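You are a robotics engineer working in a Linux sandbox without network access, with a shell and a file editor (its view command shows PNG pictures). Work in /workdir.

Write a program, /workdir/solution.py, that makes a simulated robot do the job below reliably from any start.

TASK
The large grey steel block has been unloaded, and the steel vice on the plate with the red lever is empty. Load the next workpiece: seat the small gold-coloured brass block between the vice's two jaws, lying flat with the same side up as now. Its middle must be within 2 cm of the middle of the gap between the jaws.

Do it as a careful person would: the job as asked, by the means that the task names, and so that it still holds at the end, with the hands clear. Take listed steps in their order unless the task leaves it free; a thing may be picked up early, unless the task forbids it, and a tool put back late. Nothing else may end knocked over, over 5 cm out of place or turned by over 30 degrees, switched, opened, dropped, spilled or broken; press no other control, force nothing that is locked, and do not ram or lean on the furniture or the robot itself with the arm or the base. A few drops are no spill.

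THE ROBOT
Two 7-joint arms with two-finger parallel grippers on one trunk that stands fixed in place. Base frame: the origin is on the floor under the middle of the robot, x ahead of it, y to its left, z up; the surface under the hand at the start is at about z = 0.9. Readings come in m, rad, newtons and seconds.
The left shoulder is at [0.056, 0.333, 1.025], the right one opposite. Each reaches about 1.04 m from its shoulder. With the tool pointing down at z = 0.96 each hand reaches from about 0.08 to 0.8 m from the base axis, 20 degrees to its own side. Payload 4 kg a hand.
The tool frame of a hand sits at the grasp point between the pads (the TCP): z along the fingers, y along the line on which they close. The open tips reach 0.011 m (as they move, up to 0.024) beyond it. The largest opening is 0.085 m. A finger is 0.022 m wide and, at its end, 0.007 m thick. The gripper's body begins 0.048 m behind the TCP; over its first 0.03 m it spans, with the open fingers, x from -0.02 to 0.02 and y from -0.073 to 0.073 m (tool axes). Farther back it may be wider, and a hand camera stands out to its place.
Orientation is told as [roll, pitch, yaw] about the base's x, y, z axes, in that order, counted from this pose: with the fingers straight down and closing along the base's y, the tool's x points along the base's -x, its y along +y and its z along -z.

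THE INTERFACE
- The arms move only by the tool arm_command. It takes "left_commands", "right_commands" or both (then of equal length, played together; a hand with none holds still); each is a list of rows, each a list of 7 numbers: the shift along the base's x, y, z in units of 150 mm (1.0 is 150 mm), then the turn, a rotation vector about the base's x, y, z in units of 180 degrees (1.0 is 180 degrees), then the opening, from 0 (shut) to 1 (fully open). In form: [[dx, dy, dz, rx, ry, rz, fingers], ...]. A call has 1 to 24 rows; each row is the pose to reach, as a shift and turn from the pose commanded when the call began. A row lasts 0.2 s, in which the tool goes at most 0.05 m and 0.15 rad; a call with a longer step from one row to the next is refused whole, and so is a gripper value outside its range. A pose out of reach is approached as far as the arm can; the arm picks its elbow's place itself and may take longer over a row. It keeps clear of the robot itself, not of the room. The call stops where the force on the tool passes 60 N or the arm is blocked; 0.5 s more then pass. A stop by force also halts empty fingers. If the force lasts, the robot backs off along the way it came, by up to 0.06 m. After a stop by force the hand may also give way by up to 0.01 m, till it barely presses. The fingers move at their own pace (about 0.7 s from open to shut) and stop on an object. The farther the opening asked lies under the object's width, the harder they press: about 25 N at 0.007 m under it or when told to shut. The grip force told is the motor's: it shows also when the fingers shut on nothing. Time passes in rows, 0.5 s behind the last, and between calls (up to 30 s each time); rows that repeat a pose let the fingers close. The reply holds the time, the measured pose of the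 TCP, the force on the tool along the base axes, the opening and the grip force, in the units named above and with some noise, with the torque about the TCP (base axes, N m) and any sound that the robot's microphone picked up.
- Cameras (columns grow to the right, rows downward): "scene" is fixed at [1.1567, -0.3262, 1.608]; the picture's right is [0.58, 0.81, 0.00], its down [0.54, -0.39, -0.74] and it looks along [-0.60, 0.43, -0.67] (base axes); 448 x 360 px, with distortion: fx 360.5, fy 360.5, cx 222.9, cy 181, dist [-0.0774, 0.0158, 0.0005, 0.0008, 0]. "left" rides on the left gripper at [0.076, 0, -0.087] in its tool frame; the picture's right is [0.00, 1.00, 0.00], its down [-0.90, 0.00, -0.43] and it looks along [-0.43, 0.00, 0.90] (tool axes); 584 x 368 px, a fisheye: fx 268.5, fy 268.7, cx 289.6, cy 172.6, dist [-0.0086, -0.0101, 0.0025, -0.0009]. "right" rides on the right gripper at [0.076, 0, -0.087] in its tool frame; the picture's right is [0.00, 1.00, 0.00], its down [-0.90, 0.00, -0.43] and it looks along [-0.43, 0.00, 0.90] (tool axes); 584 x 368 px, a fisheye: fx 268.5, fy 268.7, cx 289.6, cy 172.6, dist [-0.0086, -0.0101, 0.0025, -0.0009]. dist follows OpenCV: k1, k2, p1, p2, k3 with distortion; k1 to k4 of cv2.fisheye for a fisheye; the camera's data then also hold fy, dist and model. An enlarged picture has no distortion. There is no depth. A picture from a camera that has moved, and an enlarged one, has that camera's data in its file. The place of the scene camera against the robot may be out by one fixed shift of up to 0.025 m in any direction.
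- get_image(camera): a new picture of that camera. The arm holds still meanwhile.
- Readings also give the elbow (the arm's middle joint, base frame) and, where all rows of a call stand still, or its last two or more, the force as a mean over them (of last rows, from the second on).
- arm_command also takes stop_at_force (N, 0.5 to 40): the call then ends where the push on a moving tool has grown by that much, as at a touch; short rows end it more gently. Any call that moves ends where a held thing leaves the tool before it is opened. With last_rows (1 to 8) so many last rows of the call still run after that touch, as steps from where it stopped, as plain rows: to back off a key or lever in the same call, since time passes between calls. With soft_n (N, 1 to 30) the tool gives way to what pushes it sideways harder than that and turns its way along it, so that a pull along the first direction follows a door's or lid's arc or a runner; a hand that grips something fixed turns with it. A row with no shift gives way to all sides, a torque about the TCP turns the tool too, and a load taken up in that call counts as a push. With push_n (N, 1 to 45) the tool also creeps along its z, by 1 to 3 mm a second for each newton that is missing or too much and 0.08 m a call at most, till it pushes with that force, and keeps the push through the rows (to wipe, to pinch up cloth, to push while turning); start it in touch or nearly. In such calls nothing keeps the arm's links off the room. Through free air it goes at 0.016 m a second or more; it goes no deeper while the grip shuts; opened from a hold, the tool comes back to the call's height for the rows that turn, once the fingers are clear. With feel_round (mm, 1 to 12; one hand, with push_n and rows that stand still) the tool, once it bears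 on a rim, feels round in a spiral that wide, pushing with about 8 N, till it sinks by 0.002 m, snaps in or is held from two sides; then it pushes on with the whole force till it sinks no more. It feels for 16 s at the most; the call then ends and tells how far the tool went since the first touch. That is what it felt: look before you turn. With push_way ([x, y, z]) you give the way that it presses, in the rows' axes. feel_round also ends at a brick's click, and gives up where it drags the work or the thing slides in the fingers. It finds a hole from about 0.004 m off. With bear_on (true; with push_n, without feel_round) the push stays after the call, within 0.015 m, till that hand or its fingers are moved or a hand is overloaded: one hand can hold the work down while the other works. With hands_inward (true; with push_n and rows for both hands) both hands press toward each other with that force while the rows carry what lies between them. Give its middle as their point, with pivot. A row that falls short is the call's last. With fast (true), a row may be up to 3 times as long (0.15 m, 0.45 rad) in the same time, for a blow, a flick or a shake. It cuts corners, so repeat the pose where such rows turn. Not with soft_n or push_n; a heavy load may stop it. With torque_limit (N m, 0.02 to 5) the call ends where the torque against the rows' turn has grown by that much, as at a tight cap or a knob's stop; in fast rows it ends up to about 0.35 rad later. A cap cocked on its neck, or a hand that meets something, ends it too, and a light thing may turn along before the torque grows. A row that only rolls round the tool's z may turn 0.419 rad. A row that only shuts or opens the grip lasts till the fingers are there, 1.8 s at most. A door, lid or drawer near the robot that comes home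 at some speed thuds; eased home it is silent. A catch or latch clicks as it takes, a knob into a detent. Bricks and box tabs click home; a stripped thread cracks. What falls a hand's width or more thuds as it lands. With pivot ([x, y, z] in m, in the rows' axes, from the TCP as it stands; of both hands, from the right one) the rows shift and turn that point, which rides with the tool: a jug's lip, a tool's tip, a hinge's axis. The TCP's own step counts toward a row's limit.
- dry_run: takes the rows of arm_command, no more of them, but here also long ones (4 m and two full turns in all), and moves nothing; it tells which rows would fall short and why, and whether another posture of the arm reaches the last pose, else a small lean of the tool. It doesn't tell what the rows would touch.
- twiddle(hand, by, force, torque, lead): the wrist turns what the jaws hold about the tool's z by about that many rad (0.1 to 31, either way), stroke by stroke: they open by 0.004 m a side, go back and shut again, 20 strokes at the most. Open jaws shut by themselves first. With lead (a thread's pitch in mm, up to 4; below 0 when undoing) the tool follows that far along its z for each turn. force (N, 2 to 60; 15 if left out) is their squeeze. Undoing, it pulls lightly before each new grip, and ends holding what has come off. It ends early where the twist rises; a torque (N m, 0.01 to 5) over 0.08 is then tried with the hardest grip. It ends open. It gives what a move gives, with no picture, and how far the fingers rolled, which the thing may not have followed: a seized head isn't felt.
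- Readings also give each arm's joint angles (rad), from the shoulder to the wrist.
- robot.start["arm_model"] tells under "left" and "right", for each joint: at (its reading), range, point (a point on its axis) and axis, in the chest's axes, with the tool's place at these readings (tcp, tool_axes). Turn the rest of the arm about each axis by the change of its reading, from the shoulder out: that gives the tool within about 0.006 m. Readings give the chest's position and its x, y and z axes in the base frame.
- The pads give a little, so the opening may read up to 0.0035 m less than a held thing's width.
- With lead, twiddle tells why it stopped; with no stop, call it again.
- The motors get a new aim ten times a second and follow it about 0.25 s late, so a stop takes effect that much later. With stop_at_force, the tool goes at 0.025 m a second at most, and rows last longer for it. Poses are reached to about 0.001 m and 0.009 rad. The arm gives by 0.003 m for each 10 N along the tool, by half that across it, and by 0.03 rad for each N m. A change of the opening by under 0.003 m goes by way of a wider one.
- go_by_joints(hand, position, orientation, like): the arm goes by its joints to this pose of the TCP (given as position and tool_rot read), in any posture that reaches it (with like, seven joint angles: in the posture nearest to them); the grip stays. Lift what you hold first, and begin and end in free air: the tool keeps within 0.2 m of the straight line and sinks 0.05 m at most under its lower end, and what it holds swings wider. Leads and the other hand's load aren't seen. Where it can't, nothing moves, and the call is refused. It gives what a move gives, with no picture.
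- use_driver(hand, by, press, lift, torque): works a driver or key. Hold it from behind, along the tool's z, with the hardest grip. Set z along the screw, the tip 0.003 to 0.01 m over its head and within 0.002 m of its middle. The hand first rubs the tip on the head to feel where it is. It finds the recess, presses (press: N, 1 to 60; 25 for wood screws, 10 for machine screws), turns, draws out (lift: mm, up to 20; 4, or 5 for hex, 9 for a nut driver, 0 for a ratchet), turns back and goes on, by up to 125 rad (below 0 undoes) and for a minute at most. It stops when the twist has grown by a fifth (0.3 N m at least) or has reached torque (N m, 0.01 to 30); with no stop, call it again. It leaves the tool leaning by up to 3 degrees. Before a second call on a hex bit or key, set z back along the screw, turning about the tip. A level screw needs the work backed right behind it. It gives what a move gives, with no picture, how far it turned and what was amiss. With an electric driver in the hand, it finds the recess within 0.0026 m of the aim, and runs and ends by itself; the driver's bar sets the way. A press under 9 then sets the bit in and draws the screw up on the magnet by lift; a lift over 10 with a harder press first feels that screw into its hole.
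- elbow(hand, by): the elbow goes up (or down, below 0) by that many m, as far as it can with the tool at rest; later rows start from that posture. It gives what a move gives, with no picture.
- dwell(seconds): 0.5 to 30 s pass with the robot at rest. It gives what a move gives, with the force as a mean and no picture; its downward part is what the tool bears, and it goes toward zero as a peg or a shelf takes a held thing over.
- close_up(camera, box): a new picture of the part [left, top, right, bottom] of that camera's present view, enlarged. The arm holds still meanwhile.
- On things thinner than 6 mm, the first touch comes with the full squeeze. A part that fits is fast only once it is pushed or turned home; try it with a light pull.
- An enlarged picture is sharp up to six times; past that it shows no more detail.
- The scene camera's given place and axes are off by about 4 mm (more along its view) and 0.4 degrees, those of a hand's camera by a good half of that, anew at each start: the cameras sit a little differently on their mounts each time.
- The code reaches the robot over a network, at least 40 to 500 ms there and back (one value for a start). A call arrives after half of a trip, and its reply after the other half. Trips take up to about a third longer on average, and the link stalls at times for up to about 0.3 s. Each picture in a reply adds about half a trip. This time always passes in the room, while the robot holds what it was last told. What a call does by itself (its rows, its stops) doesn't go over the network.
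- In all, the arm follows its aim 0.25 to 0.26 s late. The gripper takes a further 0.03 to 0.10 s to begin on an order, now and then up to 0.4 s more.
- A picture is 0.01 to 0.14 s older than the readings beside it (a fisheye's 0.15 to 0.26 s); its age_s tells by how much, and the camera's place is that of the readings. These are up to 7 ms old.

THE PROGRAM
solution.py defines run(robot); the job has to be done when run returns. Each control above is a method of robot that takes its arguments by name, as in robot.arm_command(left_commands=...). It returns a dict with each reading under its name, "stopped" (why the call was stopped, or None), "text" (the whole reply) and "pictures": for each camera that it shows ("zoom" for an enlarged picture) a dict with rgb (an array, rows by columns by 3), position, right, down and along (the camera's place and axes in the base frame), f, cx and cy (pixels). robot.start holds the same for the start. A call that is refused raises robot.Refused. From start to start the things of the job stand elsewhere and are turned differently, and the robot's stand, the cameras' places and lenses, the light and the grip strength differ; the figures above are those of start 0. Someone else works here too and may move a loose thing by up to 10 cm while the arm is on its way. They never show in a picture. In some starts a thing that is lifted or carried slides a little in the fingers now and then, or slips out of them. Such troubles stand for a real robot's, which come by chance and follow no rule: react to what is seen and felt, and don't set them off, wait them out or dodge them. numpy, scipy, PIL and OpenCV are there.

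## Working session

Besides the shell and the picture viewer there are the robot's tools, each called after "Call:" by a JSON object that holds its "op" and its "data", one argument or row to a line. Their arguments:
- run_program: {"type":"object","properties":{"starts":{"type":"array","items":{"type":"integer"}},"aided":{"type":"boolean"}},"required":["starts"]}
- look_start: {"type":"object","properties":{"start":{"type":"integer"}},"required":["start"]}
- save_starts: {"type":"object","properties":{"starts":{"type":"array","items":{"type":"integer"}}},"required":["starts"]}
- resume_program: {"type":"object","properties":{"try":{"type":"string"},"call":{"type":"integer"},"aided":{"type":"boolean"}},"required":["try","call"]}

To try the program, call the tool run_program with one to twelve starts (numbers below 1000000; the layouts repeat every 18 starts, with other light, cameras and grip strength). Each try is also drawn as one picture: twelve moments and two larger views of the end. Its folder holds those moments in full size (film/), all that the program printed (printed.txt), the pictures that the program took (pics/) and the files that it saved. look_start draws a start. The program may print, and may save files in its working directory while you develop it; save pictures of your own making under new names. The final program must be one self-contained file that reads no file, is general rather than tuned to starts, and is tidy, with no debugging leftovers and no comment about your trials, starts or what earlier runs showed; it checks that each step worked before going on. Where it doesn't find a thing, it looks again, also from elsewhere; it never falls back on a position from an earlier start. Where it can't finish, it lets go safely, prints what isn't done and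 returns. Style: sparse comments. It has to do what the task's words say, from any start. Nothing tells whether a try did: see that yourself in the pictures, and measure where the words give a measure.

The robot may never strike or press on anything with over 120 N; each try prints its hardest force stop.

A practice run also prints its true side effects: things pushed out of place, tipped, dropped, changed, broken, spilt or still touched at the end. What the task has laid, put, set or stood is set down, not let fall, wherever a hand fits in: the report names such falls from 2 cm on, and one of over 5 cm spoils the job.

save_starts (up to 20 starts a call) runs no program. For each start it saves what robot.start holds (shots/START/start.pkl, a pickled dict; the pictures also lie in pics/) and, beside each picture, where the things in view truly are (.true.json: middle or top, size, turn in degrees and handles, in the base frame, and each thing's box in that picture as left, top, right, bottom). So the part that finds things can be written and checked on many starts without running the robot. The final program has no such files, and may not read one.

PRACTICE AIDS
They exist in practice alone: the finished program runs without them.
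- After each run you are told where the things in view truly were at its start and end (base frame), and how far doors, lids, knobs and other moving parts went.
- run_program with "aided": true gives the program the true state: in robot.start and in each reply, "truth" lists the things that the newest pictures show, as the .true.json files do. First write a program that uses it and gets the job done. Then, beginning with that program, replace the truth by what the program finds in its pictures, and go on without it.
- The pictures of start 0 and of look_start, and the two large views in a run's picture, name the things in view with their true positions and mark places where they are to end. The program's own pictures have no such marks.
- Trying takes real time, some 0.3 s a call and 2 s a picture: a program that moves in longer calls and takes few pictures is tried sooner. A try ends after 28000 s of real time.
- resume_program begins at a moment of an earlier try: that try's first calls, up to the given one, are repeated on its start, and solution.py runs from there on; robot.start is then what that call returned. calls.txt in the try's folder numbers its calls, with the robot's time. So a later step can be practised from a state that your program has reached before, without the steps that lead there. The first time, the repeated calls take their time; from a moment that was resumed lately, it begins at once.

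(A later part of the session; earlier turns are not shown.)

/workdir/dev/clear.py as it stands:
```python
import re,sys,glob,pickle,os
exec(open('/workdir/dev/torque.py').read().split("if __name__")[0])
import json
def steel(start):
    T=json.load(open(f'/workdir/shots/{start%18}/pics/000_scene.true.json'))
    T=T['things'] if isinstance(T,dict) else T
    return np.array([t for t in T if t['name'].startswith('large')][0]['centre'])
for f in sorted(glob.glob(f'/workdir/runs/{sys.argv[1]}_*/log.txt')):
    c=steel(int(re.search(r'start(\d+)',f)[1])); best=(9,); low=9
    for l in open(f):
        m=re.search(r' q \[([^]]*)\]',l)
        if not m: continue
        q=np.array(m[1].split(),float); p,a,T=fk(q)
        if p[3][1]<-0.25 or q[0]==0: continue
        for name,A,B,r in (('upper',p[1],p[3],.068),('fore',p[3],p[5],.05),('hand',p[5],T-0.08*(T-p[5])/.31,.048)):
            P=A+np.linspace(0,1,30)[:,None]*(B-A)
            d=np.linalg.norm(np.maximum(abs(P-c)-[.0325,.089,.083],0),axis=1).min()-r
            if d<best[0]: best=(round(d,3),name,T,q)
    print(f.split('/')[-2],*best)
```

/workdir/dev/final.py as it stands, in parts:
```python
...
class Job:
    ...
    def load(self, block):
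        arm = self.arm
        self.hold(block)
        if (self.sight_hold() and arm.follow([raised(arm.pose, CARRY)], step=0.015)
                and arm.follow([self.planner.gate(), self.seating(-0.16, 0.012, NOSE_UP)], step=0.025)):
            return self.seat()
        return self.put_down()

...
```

```bash
cd /workdir; for r in runs/014_start{36,38,40,41,42,44,45,46,47} runs/015_start45; do echo == $r; awk '/> seat/{f=1} f' $r/log.txt | grep -v "= fit\|> sight\|< seat\|< load\|< fetch\|inspect\|< sight_hold" | sed -e 's/ q \[[^]]*\]//' -e 's/ (left hand).*//' -e 's/^ *//' | cut -c1-150 | tail -n +5 | head -24; done
```

```text
== runs/014_start36
#38 t=98.1 arm 16 [0.8955 0.0702 1.0403] [-0.003  1.122  2.842] F [0.5, 0.3, -7.4] w 0.0497 
#39 t=102.1 arm 16 [0.9471 0.0499 1.0396] [-0.005  1.121  2.836] F [2.6, -1.9, -6.2] w 0.0497 
< glide None off [ 1.061  -0.8814  4.9707] pitch -1.49 level 62.7
#40 PIC zoom [0.95, 0.049, 1.03] -17.0 6
> lower 0.0
#41 t=105.9 arm 11 [0.9466 0.0507 1.0371] [0.    1.016 2.843] F [1.8, -0.9, -5.0] w 0.0497 
#42 t=109.3 arm 20 [0.9464 0.0507 1.0369] [-0.003  1.021  2.838] F [2.8, -1.1, -3.3] w 0.0497 stopped in row 13
#43 PIC zoom [0.949, 0.05, 1.027] -17.0 0
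< lower True off [-0.8458 -0.1985 -0.8995] pitch 0.54 level 59.0
#44 t=112.6 arm 1 [0.9462 0.0499 1.0359] [0.    1.021 2.848] F [-0.7, -0.7, -0.2] w 0.0735 
#45 t=114.5 arm 6 [0.9455 0.0524 1.0511] [-0.004  1.021  2.847] F [0.7, -0.1, -0.7] w 0.0735 
#46 t=116.5 arm 6 [0.9201 0.062  1.0745] [0.    1.077 2.843] F [-0.1, 0.5, -0.1] w 0.0735 
#47 PIC zoom [0.949, 0.05, 1.027] -17.0 0
#48 t=119.8 arm 9 [0.788  0.1082 1.0947] [0.    1.082 2.843] F [-0.1, 1.1, 0.2] w 0.0735 
== runs/014_start38
#37 t=86.3 arm 16 [0.8436 0.0679 1.0432] [-0.012  0.958  2.828] F [-0.6, -0.3, -8.0] w 0.05 
#38 t=90.1 arm 16 [0.8971 0.0546 1.0434] [0.009 0.958 2.845] F [0.5, 1.2, -7.6] w 0.05 
< glide None off [-1.1791  2.9298  6.2924] pitch -1.45 level 53.4
#39 PIC zoom [0.9, 0.053, 1.034] 163.0 1
> lower 0.0
#40 t=92.6 arm 6 [0.8981 0.0501 1.0391] [0.005 0.934 2.848] F [0.3, 0.7, -6.9] w 0.05 
#41 t=93.8 arm 3 [0.8976 0.0515 1.0402] [-0.009  0.927  2.84 ] F [-0.4, 0.0, -8.1] w 0.05 
#42 t=95.0 arm 3 [0.8966 0.0495 1.0385] [0.002 0.932 2.838] F [-0.9, 0.1, -8.1] w 0.05 
#43 t=97.4 arm 20 [0.8964 0.0506 1.0365] [0.005 0.939 2.84 ] F [-0.9, -0.6, -2.7] w 0.05 stopped in row 9
#44 PIC zoom [0.899, 0.05, 1.027] 163.0 0
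< lower True off [-0.3937 -0.6771 -0.5478] pitch -0.34 level 53.5
#45 t=100.2 arm 1 [0.8964 0.0509 1.0358] [0.005 0.94  2.839] F [-0.9, 0.5, 0.7] w 0.0749 
#46 t=102.0 arm 6 [0.8964 0.0508 1.0513] [-0.004  0.933  2.833] F [0.0, -0.8, 0.0] w 0.0749 
#47 t=103.9 arm 6 [0.8688 0.0615 1.0745] [-0.003  0.948  2.843] F [-0.4, -0.1, 0.1] w 0.0749 
#48 PIC zoom [0.899, 0.05, 1.027] 163.0 0
#49 t=106.9 arm 9 [0.7335 0.1077 1.0978] [0.    0.941 2.845] F [0.5, -0.6, -0.6] w 0.0749 
== runs/014_start40
#41 t=99.3 arm 16 [0.8461 0.0192 1.0423] [0.002 0.988 2.838] F [-0.2, -1.5, -7.2] w 0.0503 
#42 t=104.3 arm 16 [0.8994 0.0009 1.0365] [-0.007  0.975  2.838] F [0.9, 0.0, -7.3] w 0.0503 
< glide None off [0.6567 0.8499 0.7124] pitch -0.77 level 55.1
#43 PIC zoom [0.899, -0.001, 1.028] -17.0 1
> lower 0.0
#44 t=107.3 arm 6 [0.8987 0.0008 1.0356] [0.007 0.958 2.845] F [-0.5, 0.1, -6.8] w 0.0503 
#45 t=108.7 arm 3 [0.8999 0.0015 1.0364] [-0.007  0.951  2.833] F [0.0, 0.1, -7.1] w 0.0503 
#46 t=113.3 arm 20 [0.8991 0.0019 1.036 ] [0.005 0.959 2.843] F [0.2, 0.8, -2.8] w 0.0503 stopped in row 19
#47 PIC zoom [0.9, 0.001, 1.027] -17.0 0
< lower True off [ 0.023   1.4911 -0.3023] pitch -0.46 level 54.5
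#48 t=116.6 arm 1 [0.8998 0.0019 1.028 ] [0.005 0.969 2.842] F [0.1, 0.4, 0.1] w 0.0748 
#49 t=118.6 arm 6 [0.8996 0.0011 1.0431] [0.007 0.969 2.843] F [0.3, 0.8, 0.4] w 0.0748 
#50 t=120.8 arm 7 [0.871  0.0116 1.0761] [-0.012  0.962  2.828] F [0.0, 0.5, 0.0] w 0.0748 
#51 PIC zoom [0.901, 0.001, 1.027] -17.0 0
#52 t=124.3 arm 9 [0.7373 0.0566 1.096 ] [0.003 0.955 2.848] F [-0.1, 0.5, 0.5] w 0.0748 
== runs/014_start41
#39 t=95.9 arm 16 [0.8439 0.0185 1.0425] [0.007 0.977 2.847] F [0.3, -0.6, -7.8] w 0.0501 
#40 t=100.0 arm 16 [0.8946 0.0019 1.0416] [0.007 0.977 2.847] F [-0.6, 0.3, -7.4] w 0.0501 
< glide None off [-0.7355  0.4821  5.1385] pitch -1.57 level 54.4
#41 PIC zoom [0.9, 0.0, 1.032] 162.0 1
> lower 0.0
#42 t=103.2 arm 6 [0.8949 0.002  1.0391] [-0.01   0.958  2.835] F [-0.1, -0.2, -7.4] w 0.0501 
#43 t=105.9 arm 20 [0.8944 0.0019 1.0364] [-0.003  0.958  2.84 ] F [2.0, -0.6, -4.5] w 0.0501 stopped in row 10
#44 PIC zoom [0.899, 0.001, 1.027] 162.0 0
< lower True off [-1.0811  0.5161  0.074 ] pitch -0.08 level 54.8
#45 t=108.7 arm 1 [0.8945 0.0019 1.0356] [-0.002  0.958  2.84 ] F [-0.9, 0.7, 0.7] w 0.0748 
#46 t=110.6 arm 6 [0.8949 0.002  1.05  ] [-0.002  0.958  2.84 ] F [-0.5, -0.2, 0.3] w 0.0748 
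#47 t=112.4 arm 6 [0.8664 0.0093 1.0777] [0.012 0.96  2.852] F [0.3, -0.8, -0.2] w 0.0748 
#48 PIC zoom [0.899, 0.001, 1.027] 162.0 0
#49 t=115.5 arm 9 [0.734  0.0568 1.0939] [-0.004  0.96   2.841] F [0.0, -0.1, -1.0] w 0.0748 
== runs/014_start42
#50 t=115.0 arm 16 [0.8446 0.0195 1.0434] [0.009 0.969 2.845] F [0.0, -0.4, -8.1] w 0.05 
#51 t=119.0 arm 16 [0.8955 0.0006 1.0436] [-0.002  0.96   2.836] F [0.7, 1.0, -7.0] w 0.05 
< glide None off [-0.1042 -0.663   6.3453] pitch -1.15 level 53.9
#52 PIC zoom [0.899, 0.0, 1.033] 163.0 1
> lower 0.0
#53 t=121.7 arm 6 [0.8959 0.0008 1.0401] [0.    0.93  2.845] F [-0.5, 0.0, -8.5] w 0.05 
#54 t=124.0 arm 20 [0.8957 0.0015 1.0378] [0.004 0.935 2.847] F [0.1, 0.8, -3.3] w 0.05 stopped in row 8
#55 PIC zoom [0.899, 0.0, 1.027] 163.0 0
< lower True off [-0.0641 -0.1598  0.1142] pitch -0.94 level 52.6
#56 t=126.6 arm 1 [0.8955 0.0012 1.0369] [0.004 0.935 2.848] F [0.0, 0.1, -0.5] w 0.0749 
#57 t=128.6 arm 6 [0.896  0.0013 1.0514] [0.004 0.935 2.848] F [-0.6, 0.6, 0.9] w 0.0749 
#58 t=130.5 arm 6 [0.8682 0.0128 1.077 ] [-0.009  0.941  2.838] F [0.2, 0.1, -0.3] w 0.0749 
#59 PIC zoom [0.899, 0.0, 1.027] 163.0 0
#60 t=133.8 arm 9 [0.737  0.0565 1.0955] [0.002 0.946 2.845] F [-0.2, 0.4, 0.0] w 0.0749 
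== runs/014_start44
#37 t=86.4 arm 15 [ 0.844  -0.031   1.0404] [0.005 1.061 2.847] F [0.3, -1.2, -7.9] w 0.05 
#38 t=90.1 arm 15 [ 0.8965 -0.0484  1.035 ] [-0.005  1.05   2.831] F [0.7, -1.5, -5.4] w 0.05 
< glide None off [ 0.2841  0.3778 -0.0547] pitch -0.88 level 59.3
#39 PIC zoom [0.9, -0.05, 1.028] -18.0 1
> lower 0.0
#40 t=94.0 arm 20 [ 0.8954 -0.0481  1.0352] [0.    1.058 2.836] F [0.0, -0.4, -2.6] w 0.05 stopped in row 13
#41 PIC zoom [0.899, -0.049, 1.028] -18.0 1
< lower True off [-0.8895  0.5334  0.0644] pitch -0.50 level 60.1
#42 t=96.9 arm 1 [ 0.8956 -0.0482  1.0344] [0.    1.058 2.836] F [-0.5, -0.4, 0.6] w 0.0745 
#43 t=98.8 arm 6 [ 0.8969 -0.0487  1.0495] [0.    1.058 2.836] F [0.4, 1.1, -0.2] w 0.0745 
#44 t=100.9 arm 7 [ 0.866  -0.0405  1.0748] [-0.002  1.037  2.836] F [-0.3, -0.1, -0.2] w 0.0745 
#45 PIC zoom [0.899, -0.049, 1.027] -18.0 0
#46 t=104.0 arm 9 [0.7347 0.0061 1.0958] [0.    1.025 2.837] F [0.2, -0.3, 0.1] w 0.0745 
== runs/014_start45
#37 t=85.8 arm 15 [0.8433 0.0688 1.044 ] [-0.002  0.948  2.841] F [0.2, 0.4, -7.7] w 0.0499 
#38 t=89.4 arm 15 [0.8953 0.0511 1.0431] [-0.002  0.948  2.841] F [0.4, -0.2, -7.0] w 0.0499 
< glide None off [-0.2199  0.0995  6.1939] pitch -1.49 level 52.8
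#39 PIC zoom [0.899, 0.05, 1.033] -17.0 1
> lower 0.0
#40 t=91.9 arm 6 [0.8962 0.0506 1.0385] [0.    0.93  2.835] F [-0.1, 1.0, -7.3] w 0.0499 
#41 t=93.1 arm 3 [0.8963 0.051  1.0386] [0.    0.927 2.843] F [-0.8, 0.2, -7.4] w 0.0499 
#42 t=95.7 arm 20 [0.895  0.0506 1.0365] [0.002 0.932 2.845] F [1.0, -0.4, -3.9] w 0.0499 stopped in row 10
#43 PIC zoom [0.899, 0.049, 1.027] -17.0 0
< lower True off [-0.6389 -0.6376 -0.4268] pitch -0.69 level 52.7
#44 t=98.2 arm 1 [0.8954 0.0506 1.0354] [0.001 0.925 2.845] F [-0.5, -0.1, -0.1] w 0.0736 
#45 t=100.0 arm 6 [0.8959 0.0504 1.0505] [0.001 0.925 2.845] F [-0.9, -0.6, 0.4] w 0.0736 
#46 t=101.8 arm 6 [0.8682 0.0623 1.0755] [0.002 0.941 2.845] F [0.5, 0.2, 0.8] w 0.0736 
#47 PIC zoom [0.899, 0.049, 1.027] -17.0 0
#48 t=104.8 arm 9 [0.7357 0.1082 1.0964] [0.002 0.942 2.836] F [0.3, -0.1, 0.5] w 0.0736 
== runs/014_start46
#37 t=97.1 arm 15 [0.8409 0.0192 1.0431] [0.005 0.992 2.845] F [-0.1, 0.6, -8.2] w 0.0499 
#38 t=101.0 arm 15 [0.8924 0.0033 1.0423] [0.007 0.991 2.845] F [0.3, 0.5, -7.8] w 0.0499 
< glide None off [-1.05    0.1026  5.4796] pitch -1.39 level 55.4
#39 PIC zoom [0.899, 0.001, 1.033] 162.0 2
> lower 0.0
#40 t=104.7 arm 6 [0.8949 0.0026 1.0388] [-0.009  0.956  2.833] F [0.0, 0.1, -7.6] w 0.0499 
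#41 t=107.0 arm 3 [0.8927 0.0026 1.0367] [0.    0.957 2.847] F [0.8, -0.3, -7.4] w 0.0499 
#42 t=108.4 arm 3 [0.8936 0.0031 1.0374] [0.    0.958 2.847] F [0.0, 0.0, -7.2] w 0.0499 
#43 t=112.2 arm 20 [0.8924 0.0025 1.037 ] [0.002 0.967 2.848] F [0.3, -0.9, -3.3] w 0.0499 stopped in row 15
#44 PIC zoom [0.899, 0.001, 1.027] 163.0 1
< lower True off [-1.2328 -0.3592  0.0472] pitch 0.04 level 55.4
#45 t=115.4 arm 1 [0.8932 0.0021 1.0302] [0.003 0.974 2.843] F [0.5, 0.2, -0.1] w 0.0736 
#46 t=117.4 arm 6 [0.8941 0.0026 1.0442] [0.003 0.974 2.845] F [-0.2, 0.2, 1.2] w 0.0736 
#47 t=119.7 arm 7 [0.864  0.0119 1.0757] [-0.002  0.964  2.84 ] F [0.4, -0.1, -0.6] w 0.0736 
#48 PIC zoom [0.899, 0.001, 1.027] 163.0 0
#49 t=123.2 arm 9 [0.734  0.0552 1.0972] [0.005 0.957 2.847] F [0.2, 0.9, 0.3] w 0.0736 
== runs/014_start47
#38 t=83.9 arm 16 [0.8466 0.0674 1.0432] [0.005 0.965 2.848] F [-0.6, -0.6, -7.5] w 0.05 
#39 t=88.4 arm 16 [0.8976 0.0493 1.0426] [0.005 0.965 2.848] F [0.1, 0.0, -7.7] w 0.05 
< glide None off [-0.2471 -0.5226  6.5173] pitch -1.61 level 53.7
#40 PIC zoom [0.899, 0.049, 1.034] 163.0 1
> lower 0.0
#41 t=90.7 arm 6 [0.8985 0.0497 1.0388] [-0.01   0.944  2.836] F [1.0, -0.4, -7.6] w 0.05 
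#42 t=93.1 arm 20 [0.8979 0.049  1.0355] [0.    0.944 2.845] F [-0.5, 0.8, -5.2] w 0.05 stopped in row 9
#43 PIC zoom [0.899, 0.049, 1.027] 163.0 0
< lower True off [-0.0534 -1.0967 -0.7015] pitch -0.85 level 53.2
#44 t=95.5 arm 1 [0.8988 0.0494 1.0336] [0.002 0.942 2.845] F [0.3, 0.1, 1.0] w 0.0749 
#45 t=97.2 arm 6 [0.8986 0.0493 1.0486] [0.    0.942 2.845] F [-0.2, 0.0, 0.5] w 0.0749 
#46 t=99.2 arm 7 [0.8689 0.0606 1.0759] [0.    0.942 2.845] F [-1.2, 0.7, 0.3] w 0.0749 
#47 PIC zoom [0.899, 0.049, 1.027] 163.0 0
#48 t=102.0 arm 9 [0.7366 0.1037 1.0957] [0.    0.946 2.836] F [0.1, -0.3, -0.6] w 0.0749 
== runs/015_start45
#82 t=181.4 arm 16 [0.8426 0.0696 1.0425] [0.    0.956 2.835] F [0.2, 1.2, -8.7] w 0.0503 
#83 t=185.9 arm 16 [0.8953 0.0512 1.0434] [0.    0.958 2.843] F [-0.6, -0.8, -9.0] w 0.0503 
< glide None off [ 0.4638 -0.0929  6.6918] pitch -1.61 level 53.3
#84 PIC zoom [0.9, 0.049, 1.035] -17.0 179
> lower 0.0
#85 t=188.4 arm 6 [0.895  0.0524 1.0391] [0.002 0.922 2.845] F [-0.3, 0.2, -7.6] w 0.0503 
#86 t=190.3 arm 20 [0.8938 0.0524 1.0389] [0.005 0.92  2.848] F [1.2, -0.9, -4.1] w 0.0503 stopped in row 6
#87 PIC zoom [0.898, 0.051, 1.029] -17.0 179
< lower True off [-1.5062  0.3523  2.0228] pitch 1.07 level 53.8
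#88 t=192.7 arm 6 [0.897  0.0504 1.0422] [-0.012  0.939  2.826] F [0.5, 0.0, -7.1] w 0.0503 
#89 PIC zoom [0.902, 0.049, 1.033] -17.0 179
> lower 0.0012
#90 t=194.5 arm 3 [0.8957 0.0515 1.0387] [0.002 0.944 2.836] F [0.1, 0.2, -7.4] w 0.0503 
#91 t=195.7 arm 3 [0.8964 0.0513 1.038 ] [0.    0.951 2.845] F [-0.2, 0.5, -7.7] w 0.0503 
#92 t=197.9 arm 20 [0.8958 0.0521 1.0366] [0.005 0.948 2.848] F [-0.6, -0.2, -3.7] w 0.0503 stopped in row 8
#93 PIC zoom [0.9, 0.051, 1.027] -17.0 180
< lower True off [ 0.4693  0.8244 -0.1353] pitch -0.20 level 54.1
#94 t=200.4 arm 1 [0.8968 0.0518 1.0359] [0.004 0.949 2.846] F [-0.2, 0.8, 0.1] w 0.075 
#95 t=202.3 arm 6 [0.8964 0.0513 1.0501] [0.004 0.949 2.846] F [-0.2, 0.7, -0.5] w 0.075 
#96 t=204.1 arm 6 [0.8678 0.0624 1.0768] [-0.01   0.944  2.836] F [0.1, 0.0, -0.4] w 0.075 
#97 PIC zoom [0.901, 0.05, 1.027] -17.0 180
#98 t=207.1 arm 9 [0.7362 0.1075 1.0958] [0.005 0.944 2.849] F [0.2, 0.0, -0.4] w 0.075 
```

```bash
cd /workdir; awk '/#12[4-9] /{f=1} /#139 /{f=0} f' runs/014_start39/log.txt | grep -v "= fit\|> spot" | cut -c1-230; awk '/#15[2-9] /{f=1} f' runs/014_start39/log.txt | grep -v "= fit\|> spot" | cut -c1-230; python3 - <<'E'
import pickle,glob
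s=pickle.load(open(sorted(glob.glob('/workdir/shots/*/start.pkl'))[0],'rb'))
print(s['arm_model']['left']['range'])
E
python3 dev/clear.py 014 2>&1 | tail -14
```

```text
      #124 t=257.0 arm 3 [0.7091 0.1531 1.0065] [0.007 0.415 1.742] q [ 0.431  1.021  1.234  0.773  1.763 -1.794 -1.522] F [-0.2, 0.7, -0.2] w 0.0839 
    < let_go None 
      #125 PIC left [0.71, 0.152, 0.925] -170.0 90
    < spot None 
    > travel [ 0.6107  0.1807  1.0248 -0.2738  0.75  ]
      #126 t=261.8 arm 15 [0.6109 0.1813 1.0254] [0.    0.752 2.866] q [ 1.241  0.852  1.751  1.969  1.588 -1.103 -1.901] F [0.9, 0.1, 0.3] w 0.0839 
    < travel None 
      #127 PIC left [0.71, 0.152, 0.925] -170.0 90
    < spot None 
    > travel [ 0.6596  0.167   1.0559 -0.2738  0.35  ]
      #128 t=265.1 arm 8 [0.6595 0.1662 1.0549] [-0.002  0.347  2.868] q [ 0.908  0.904  1.6    1.237  1.986 -1.525 -2.473] F [-0.1, -0.5, 0.3] w 0.0839 
    < travel None 
      #129 PIC left [0.71, 0.152, 0.925] -170.0 90
    < spot None 
    > travel [ 0.6723  0.189   1.0559 -0.7738  0.35  ]
      #130 t=268.4 arm 9 [0.672  0.1894 1.0562] [-0.003  0.351  2.37 ] q [ 0.698  0.862  1.436  1.133  1.941 -1.627 -1.957] F [0.2, 0.0, 0.3] w 0.0839 
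    < travel None 
      #131 PIC left [0.71, 0.152, 0.925] -170.0 90
    < spot None 
  < put_down None 
< fetch None 
> search
  > travel [0.36 0.1  1.22 0.   0.15]
    #132 t=273.1 arm 15 [0.3609 0.1004 1.2198] [0.    0.15  3.136] q [ 1.62   0.695  2.161  1.237  2.389 -2.051 -2.96 ] F [0.4, 0.1, 0.1] w 0.0839 
  < travel None 
  #133 PIC left [0.71, 0.152, 0.925] -170.0 90
  #134 PIC scene [0.71, 0.152, 0.925] -170.0 90
  > travel [0.5  0.04 1.22 0.   0.3 ]
    #135 t=276.1 arm 9 [0.4801 0.049  1.2181] [0.005 0.286 3.138] q [ 1.288  0.84   2.114  0.979  2.021 -2.049 -3.058] F [-0.3, 0.6, -0.7] w 0.0839 
    TEXT left hand out of reach, approached as far as the arm can: row 6 (row 6: joint 6, 7 at its end (1 is at the shoulder); short by 0.012 m and 0.0 rad)
    #136 t=277.1 arm 3 [0.4803 0.0501 1.2225] [0.007 0.288 3.138] q [ 1.283  0.831  2.112  0.965  2.019 -2.054 -3.063] F [-0.2, 0.0, -0.6] w 0.0839 
    TEXT left hand out of reach, approached as far as the arm can: row 1 (row 1: joint 6, 7 at its end (1 is at the shoulder); short by 0.016 m and 0.0 rad)
    #137 t=278.3 arm 3 [0.4892 0.0467 1.2193] [0.002 0.3   3.137] q [ 1.264  0.852  2.122  0.953  1.988 -2.053 -3.067] F [0.2, 0.2, 0.5] w 0.0839 
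    TEXT left hand out of reach, approached as far as the arm can: row 1 (row 1: joint 6, 7 at its end (1 is at the shoulder); short by 0.012 m and 0.017 rad)
  < travel None 
  #138 PIC left [0.71, 0.152, 0.925] -170.0 90
    #152 PIC left [0.71, 0.152, 0.925] -170.0 90
  < spot None 
< fetch None 
> search
  > travel [0.36 0.1  1.22 0.   0.15]
    #153 t=303.9 arm 15 [0.3591 0.1    1.2193] [0.    0.152 3.14 ] q [ 1.628  0.696  2.166  1.243  2.391 -2.051 -2.964] F [0.0, -0.3, 1.0] w 0.0853 
  < travel None 
  #154 PIC left [0.71, 0.152, 0.925] -170.0 90
  #155 PIC scene [0.71, 0.152, 0.925] -170.0 90
  > travel [0.5  0.04 1.22 0.   0.3 ]
    #156 t=307.1 arm 9 [0.4727 0.0528 1.2199] [-0.002  0.271 -3.14 ] q [ 1.302  0.82   2.091  0.977  2.063 -2.053 -3.067] F [0.1, 0.0, 0.3] w 0.0853 
    TEXT left hand out of reach, approached as far as the arm can: row 6 (row 6: joint 6, 7 at its end (1 is at the shoulder); short by 0.022 m and 0.017 rad)
    #157 t=308.0 arm 3 [0.4721 0.0543 1.2243] [0.    0.272 3.135] q [ 1.299  0.812  2.089  0.967  2.065 -2.056 -3.061] F [-0.9, 0.2, 0.0] w 0.0853 
    TEXT left hand out of reach, approached as far as the arm can: row 1 (row 1: joint 6, 7 at its end (1 is at the shoulder); short by 0.016 m and 0.0 rad)
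    #158 t=309.0 arm 3 [0.481  0.051  1.2219] [-0.001  0.29   3.134] q [ 1.285  0.831  2.107  0.963  2.032 -2.049 -3.061] F [-0.7, 0.2, -1.1] w 0.0853 
    TEXT left hand out of reach, approached as far as the arm can: row 1 (row 1: joint 6, 7 at its end (1 is at the shoulder); short by 0.021 m and 0.017 rad)
    #159 t=309.9 arm 3 [0.4816 0.0516 1.225 ] [-0.001  0.291  3.134] q [ 1.279  0.826  2.103  0.951  2.032 -2.053 -3.065] F [0.0, -0.2, -1.5] w 0.0853 
    TEXT left hand out of reach, approached as far as the arm can: row 1 (row 1: joint 6, 7 at its end (1 is at the shoulder); short by 0.017 m and 0.0 rad)
> let_go
  #160 t=311.0 arm 1 [0.4815 0.0516 1.225 ] [-0.001  0.291  3.134] q [ 1.281  0.826  2.105  0.953  2.032 -2.053 -3.065] F [0.5, -0.6, 0.3] w 0.0853 
< let_go None 
[[-3.05433, 3.05433], [-2.19911, 2.19911], [-3.05433, 3.05433], [0.03491, 2.53073], [-3.05433, 3.05433], [-2.04204, 2.04204], [-3.05433, 3.05433]]
014_start36 0.056 upper [0.946 0.05  1.036] [ 0.314  1.007  0.014  0.73   0.016  0.384 -0.031]
014_start37 0.052 upper [ 0.948 -0.008  1.034] [ 0.4    1.035  0.051  0.834  0.431  0.086 -0.497]
014_start38 0.054 upper [0.898 0.05  1.04 ] [ 0.339  0.89   0.023  0.89   0.024  0.428 -0.054]
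014_start39 0.014 upper [0.71  0.153 0.947] [ 0.485  1.079  1.241  0.932  1.738 -1.703 -1.396]
014_start40 0.04 upper [0.9   0.002 1.037] [ 0.323  0.958 -0.223  0.794  0.511  0.482 -0.394]
014_start41 0.014 upper [0.895 0.001 1.05 ] [ 0.796  1.278  1.723  0.845 -1.827  0.99   0.452]
014_start42 0.03 upper [0.896 0.001 1.041] [ 0.75   1.114  1.22   0.805  1.796 -0.773 -2.717]
014_start43 -0.007 upper [0.771 0.064 0.986] [-0.389  1.243 -1.374  1.096  0.614  0.75   0.735]
014_start44 0.011 fore [0.637 0.082 0.922] [ 1.258  0.822  0.948  2.079  0.063 -0.396 -0.805]
014_start45 0.055 upper [0.896 0.05  1.038] [ 0.358  0.887  0.079  0.899 -0.087  0.428  0.031]
014_start46 0.047 upper [0.895 0.003 1.041] [ 0.36   0.93  -0.113  0.834  0.379  0.443 -0.339]
014_start47 0.042 upper [0.899 0.05  1.034] [ 0.171  0.935 -0.426  0.895  0.731  0.466 -0.473]
```

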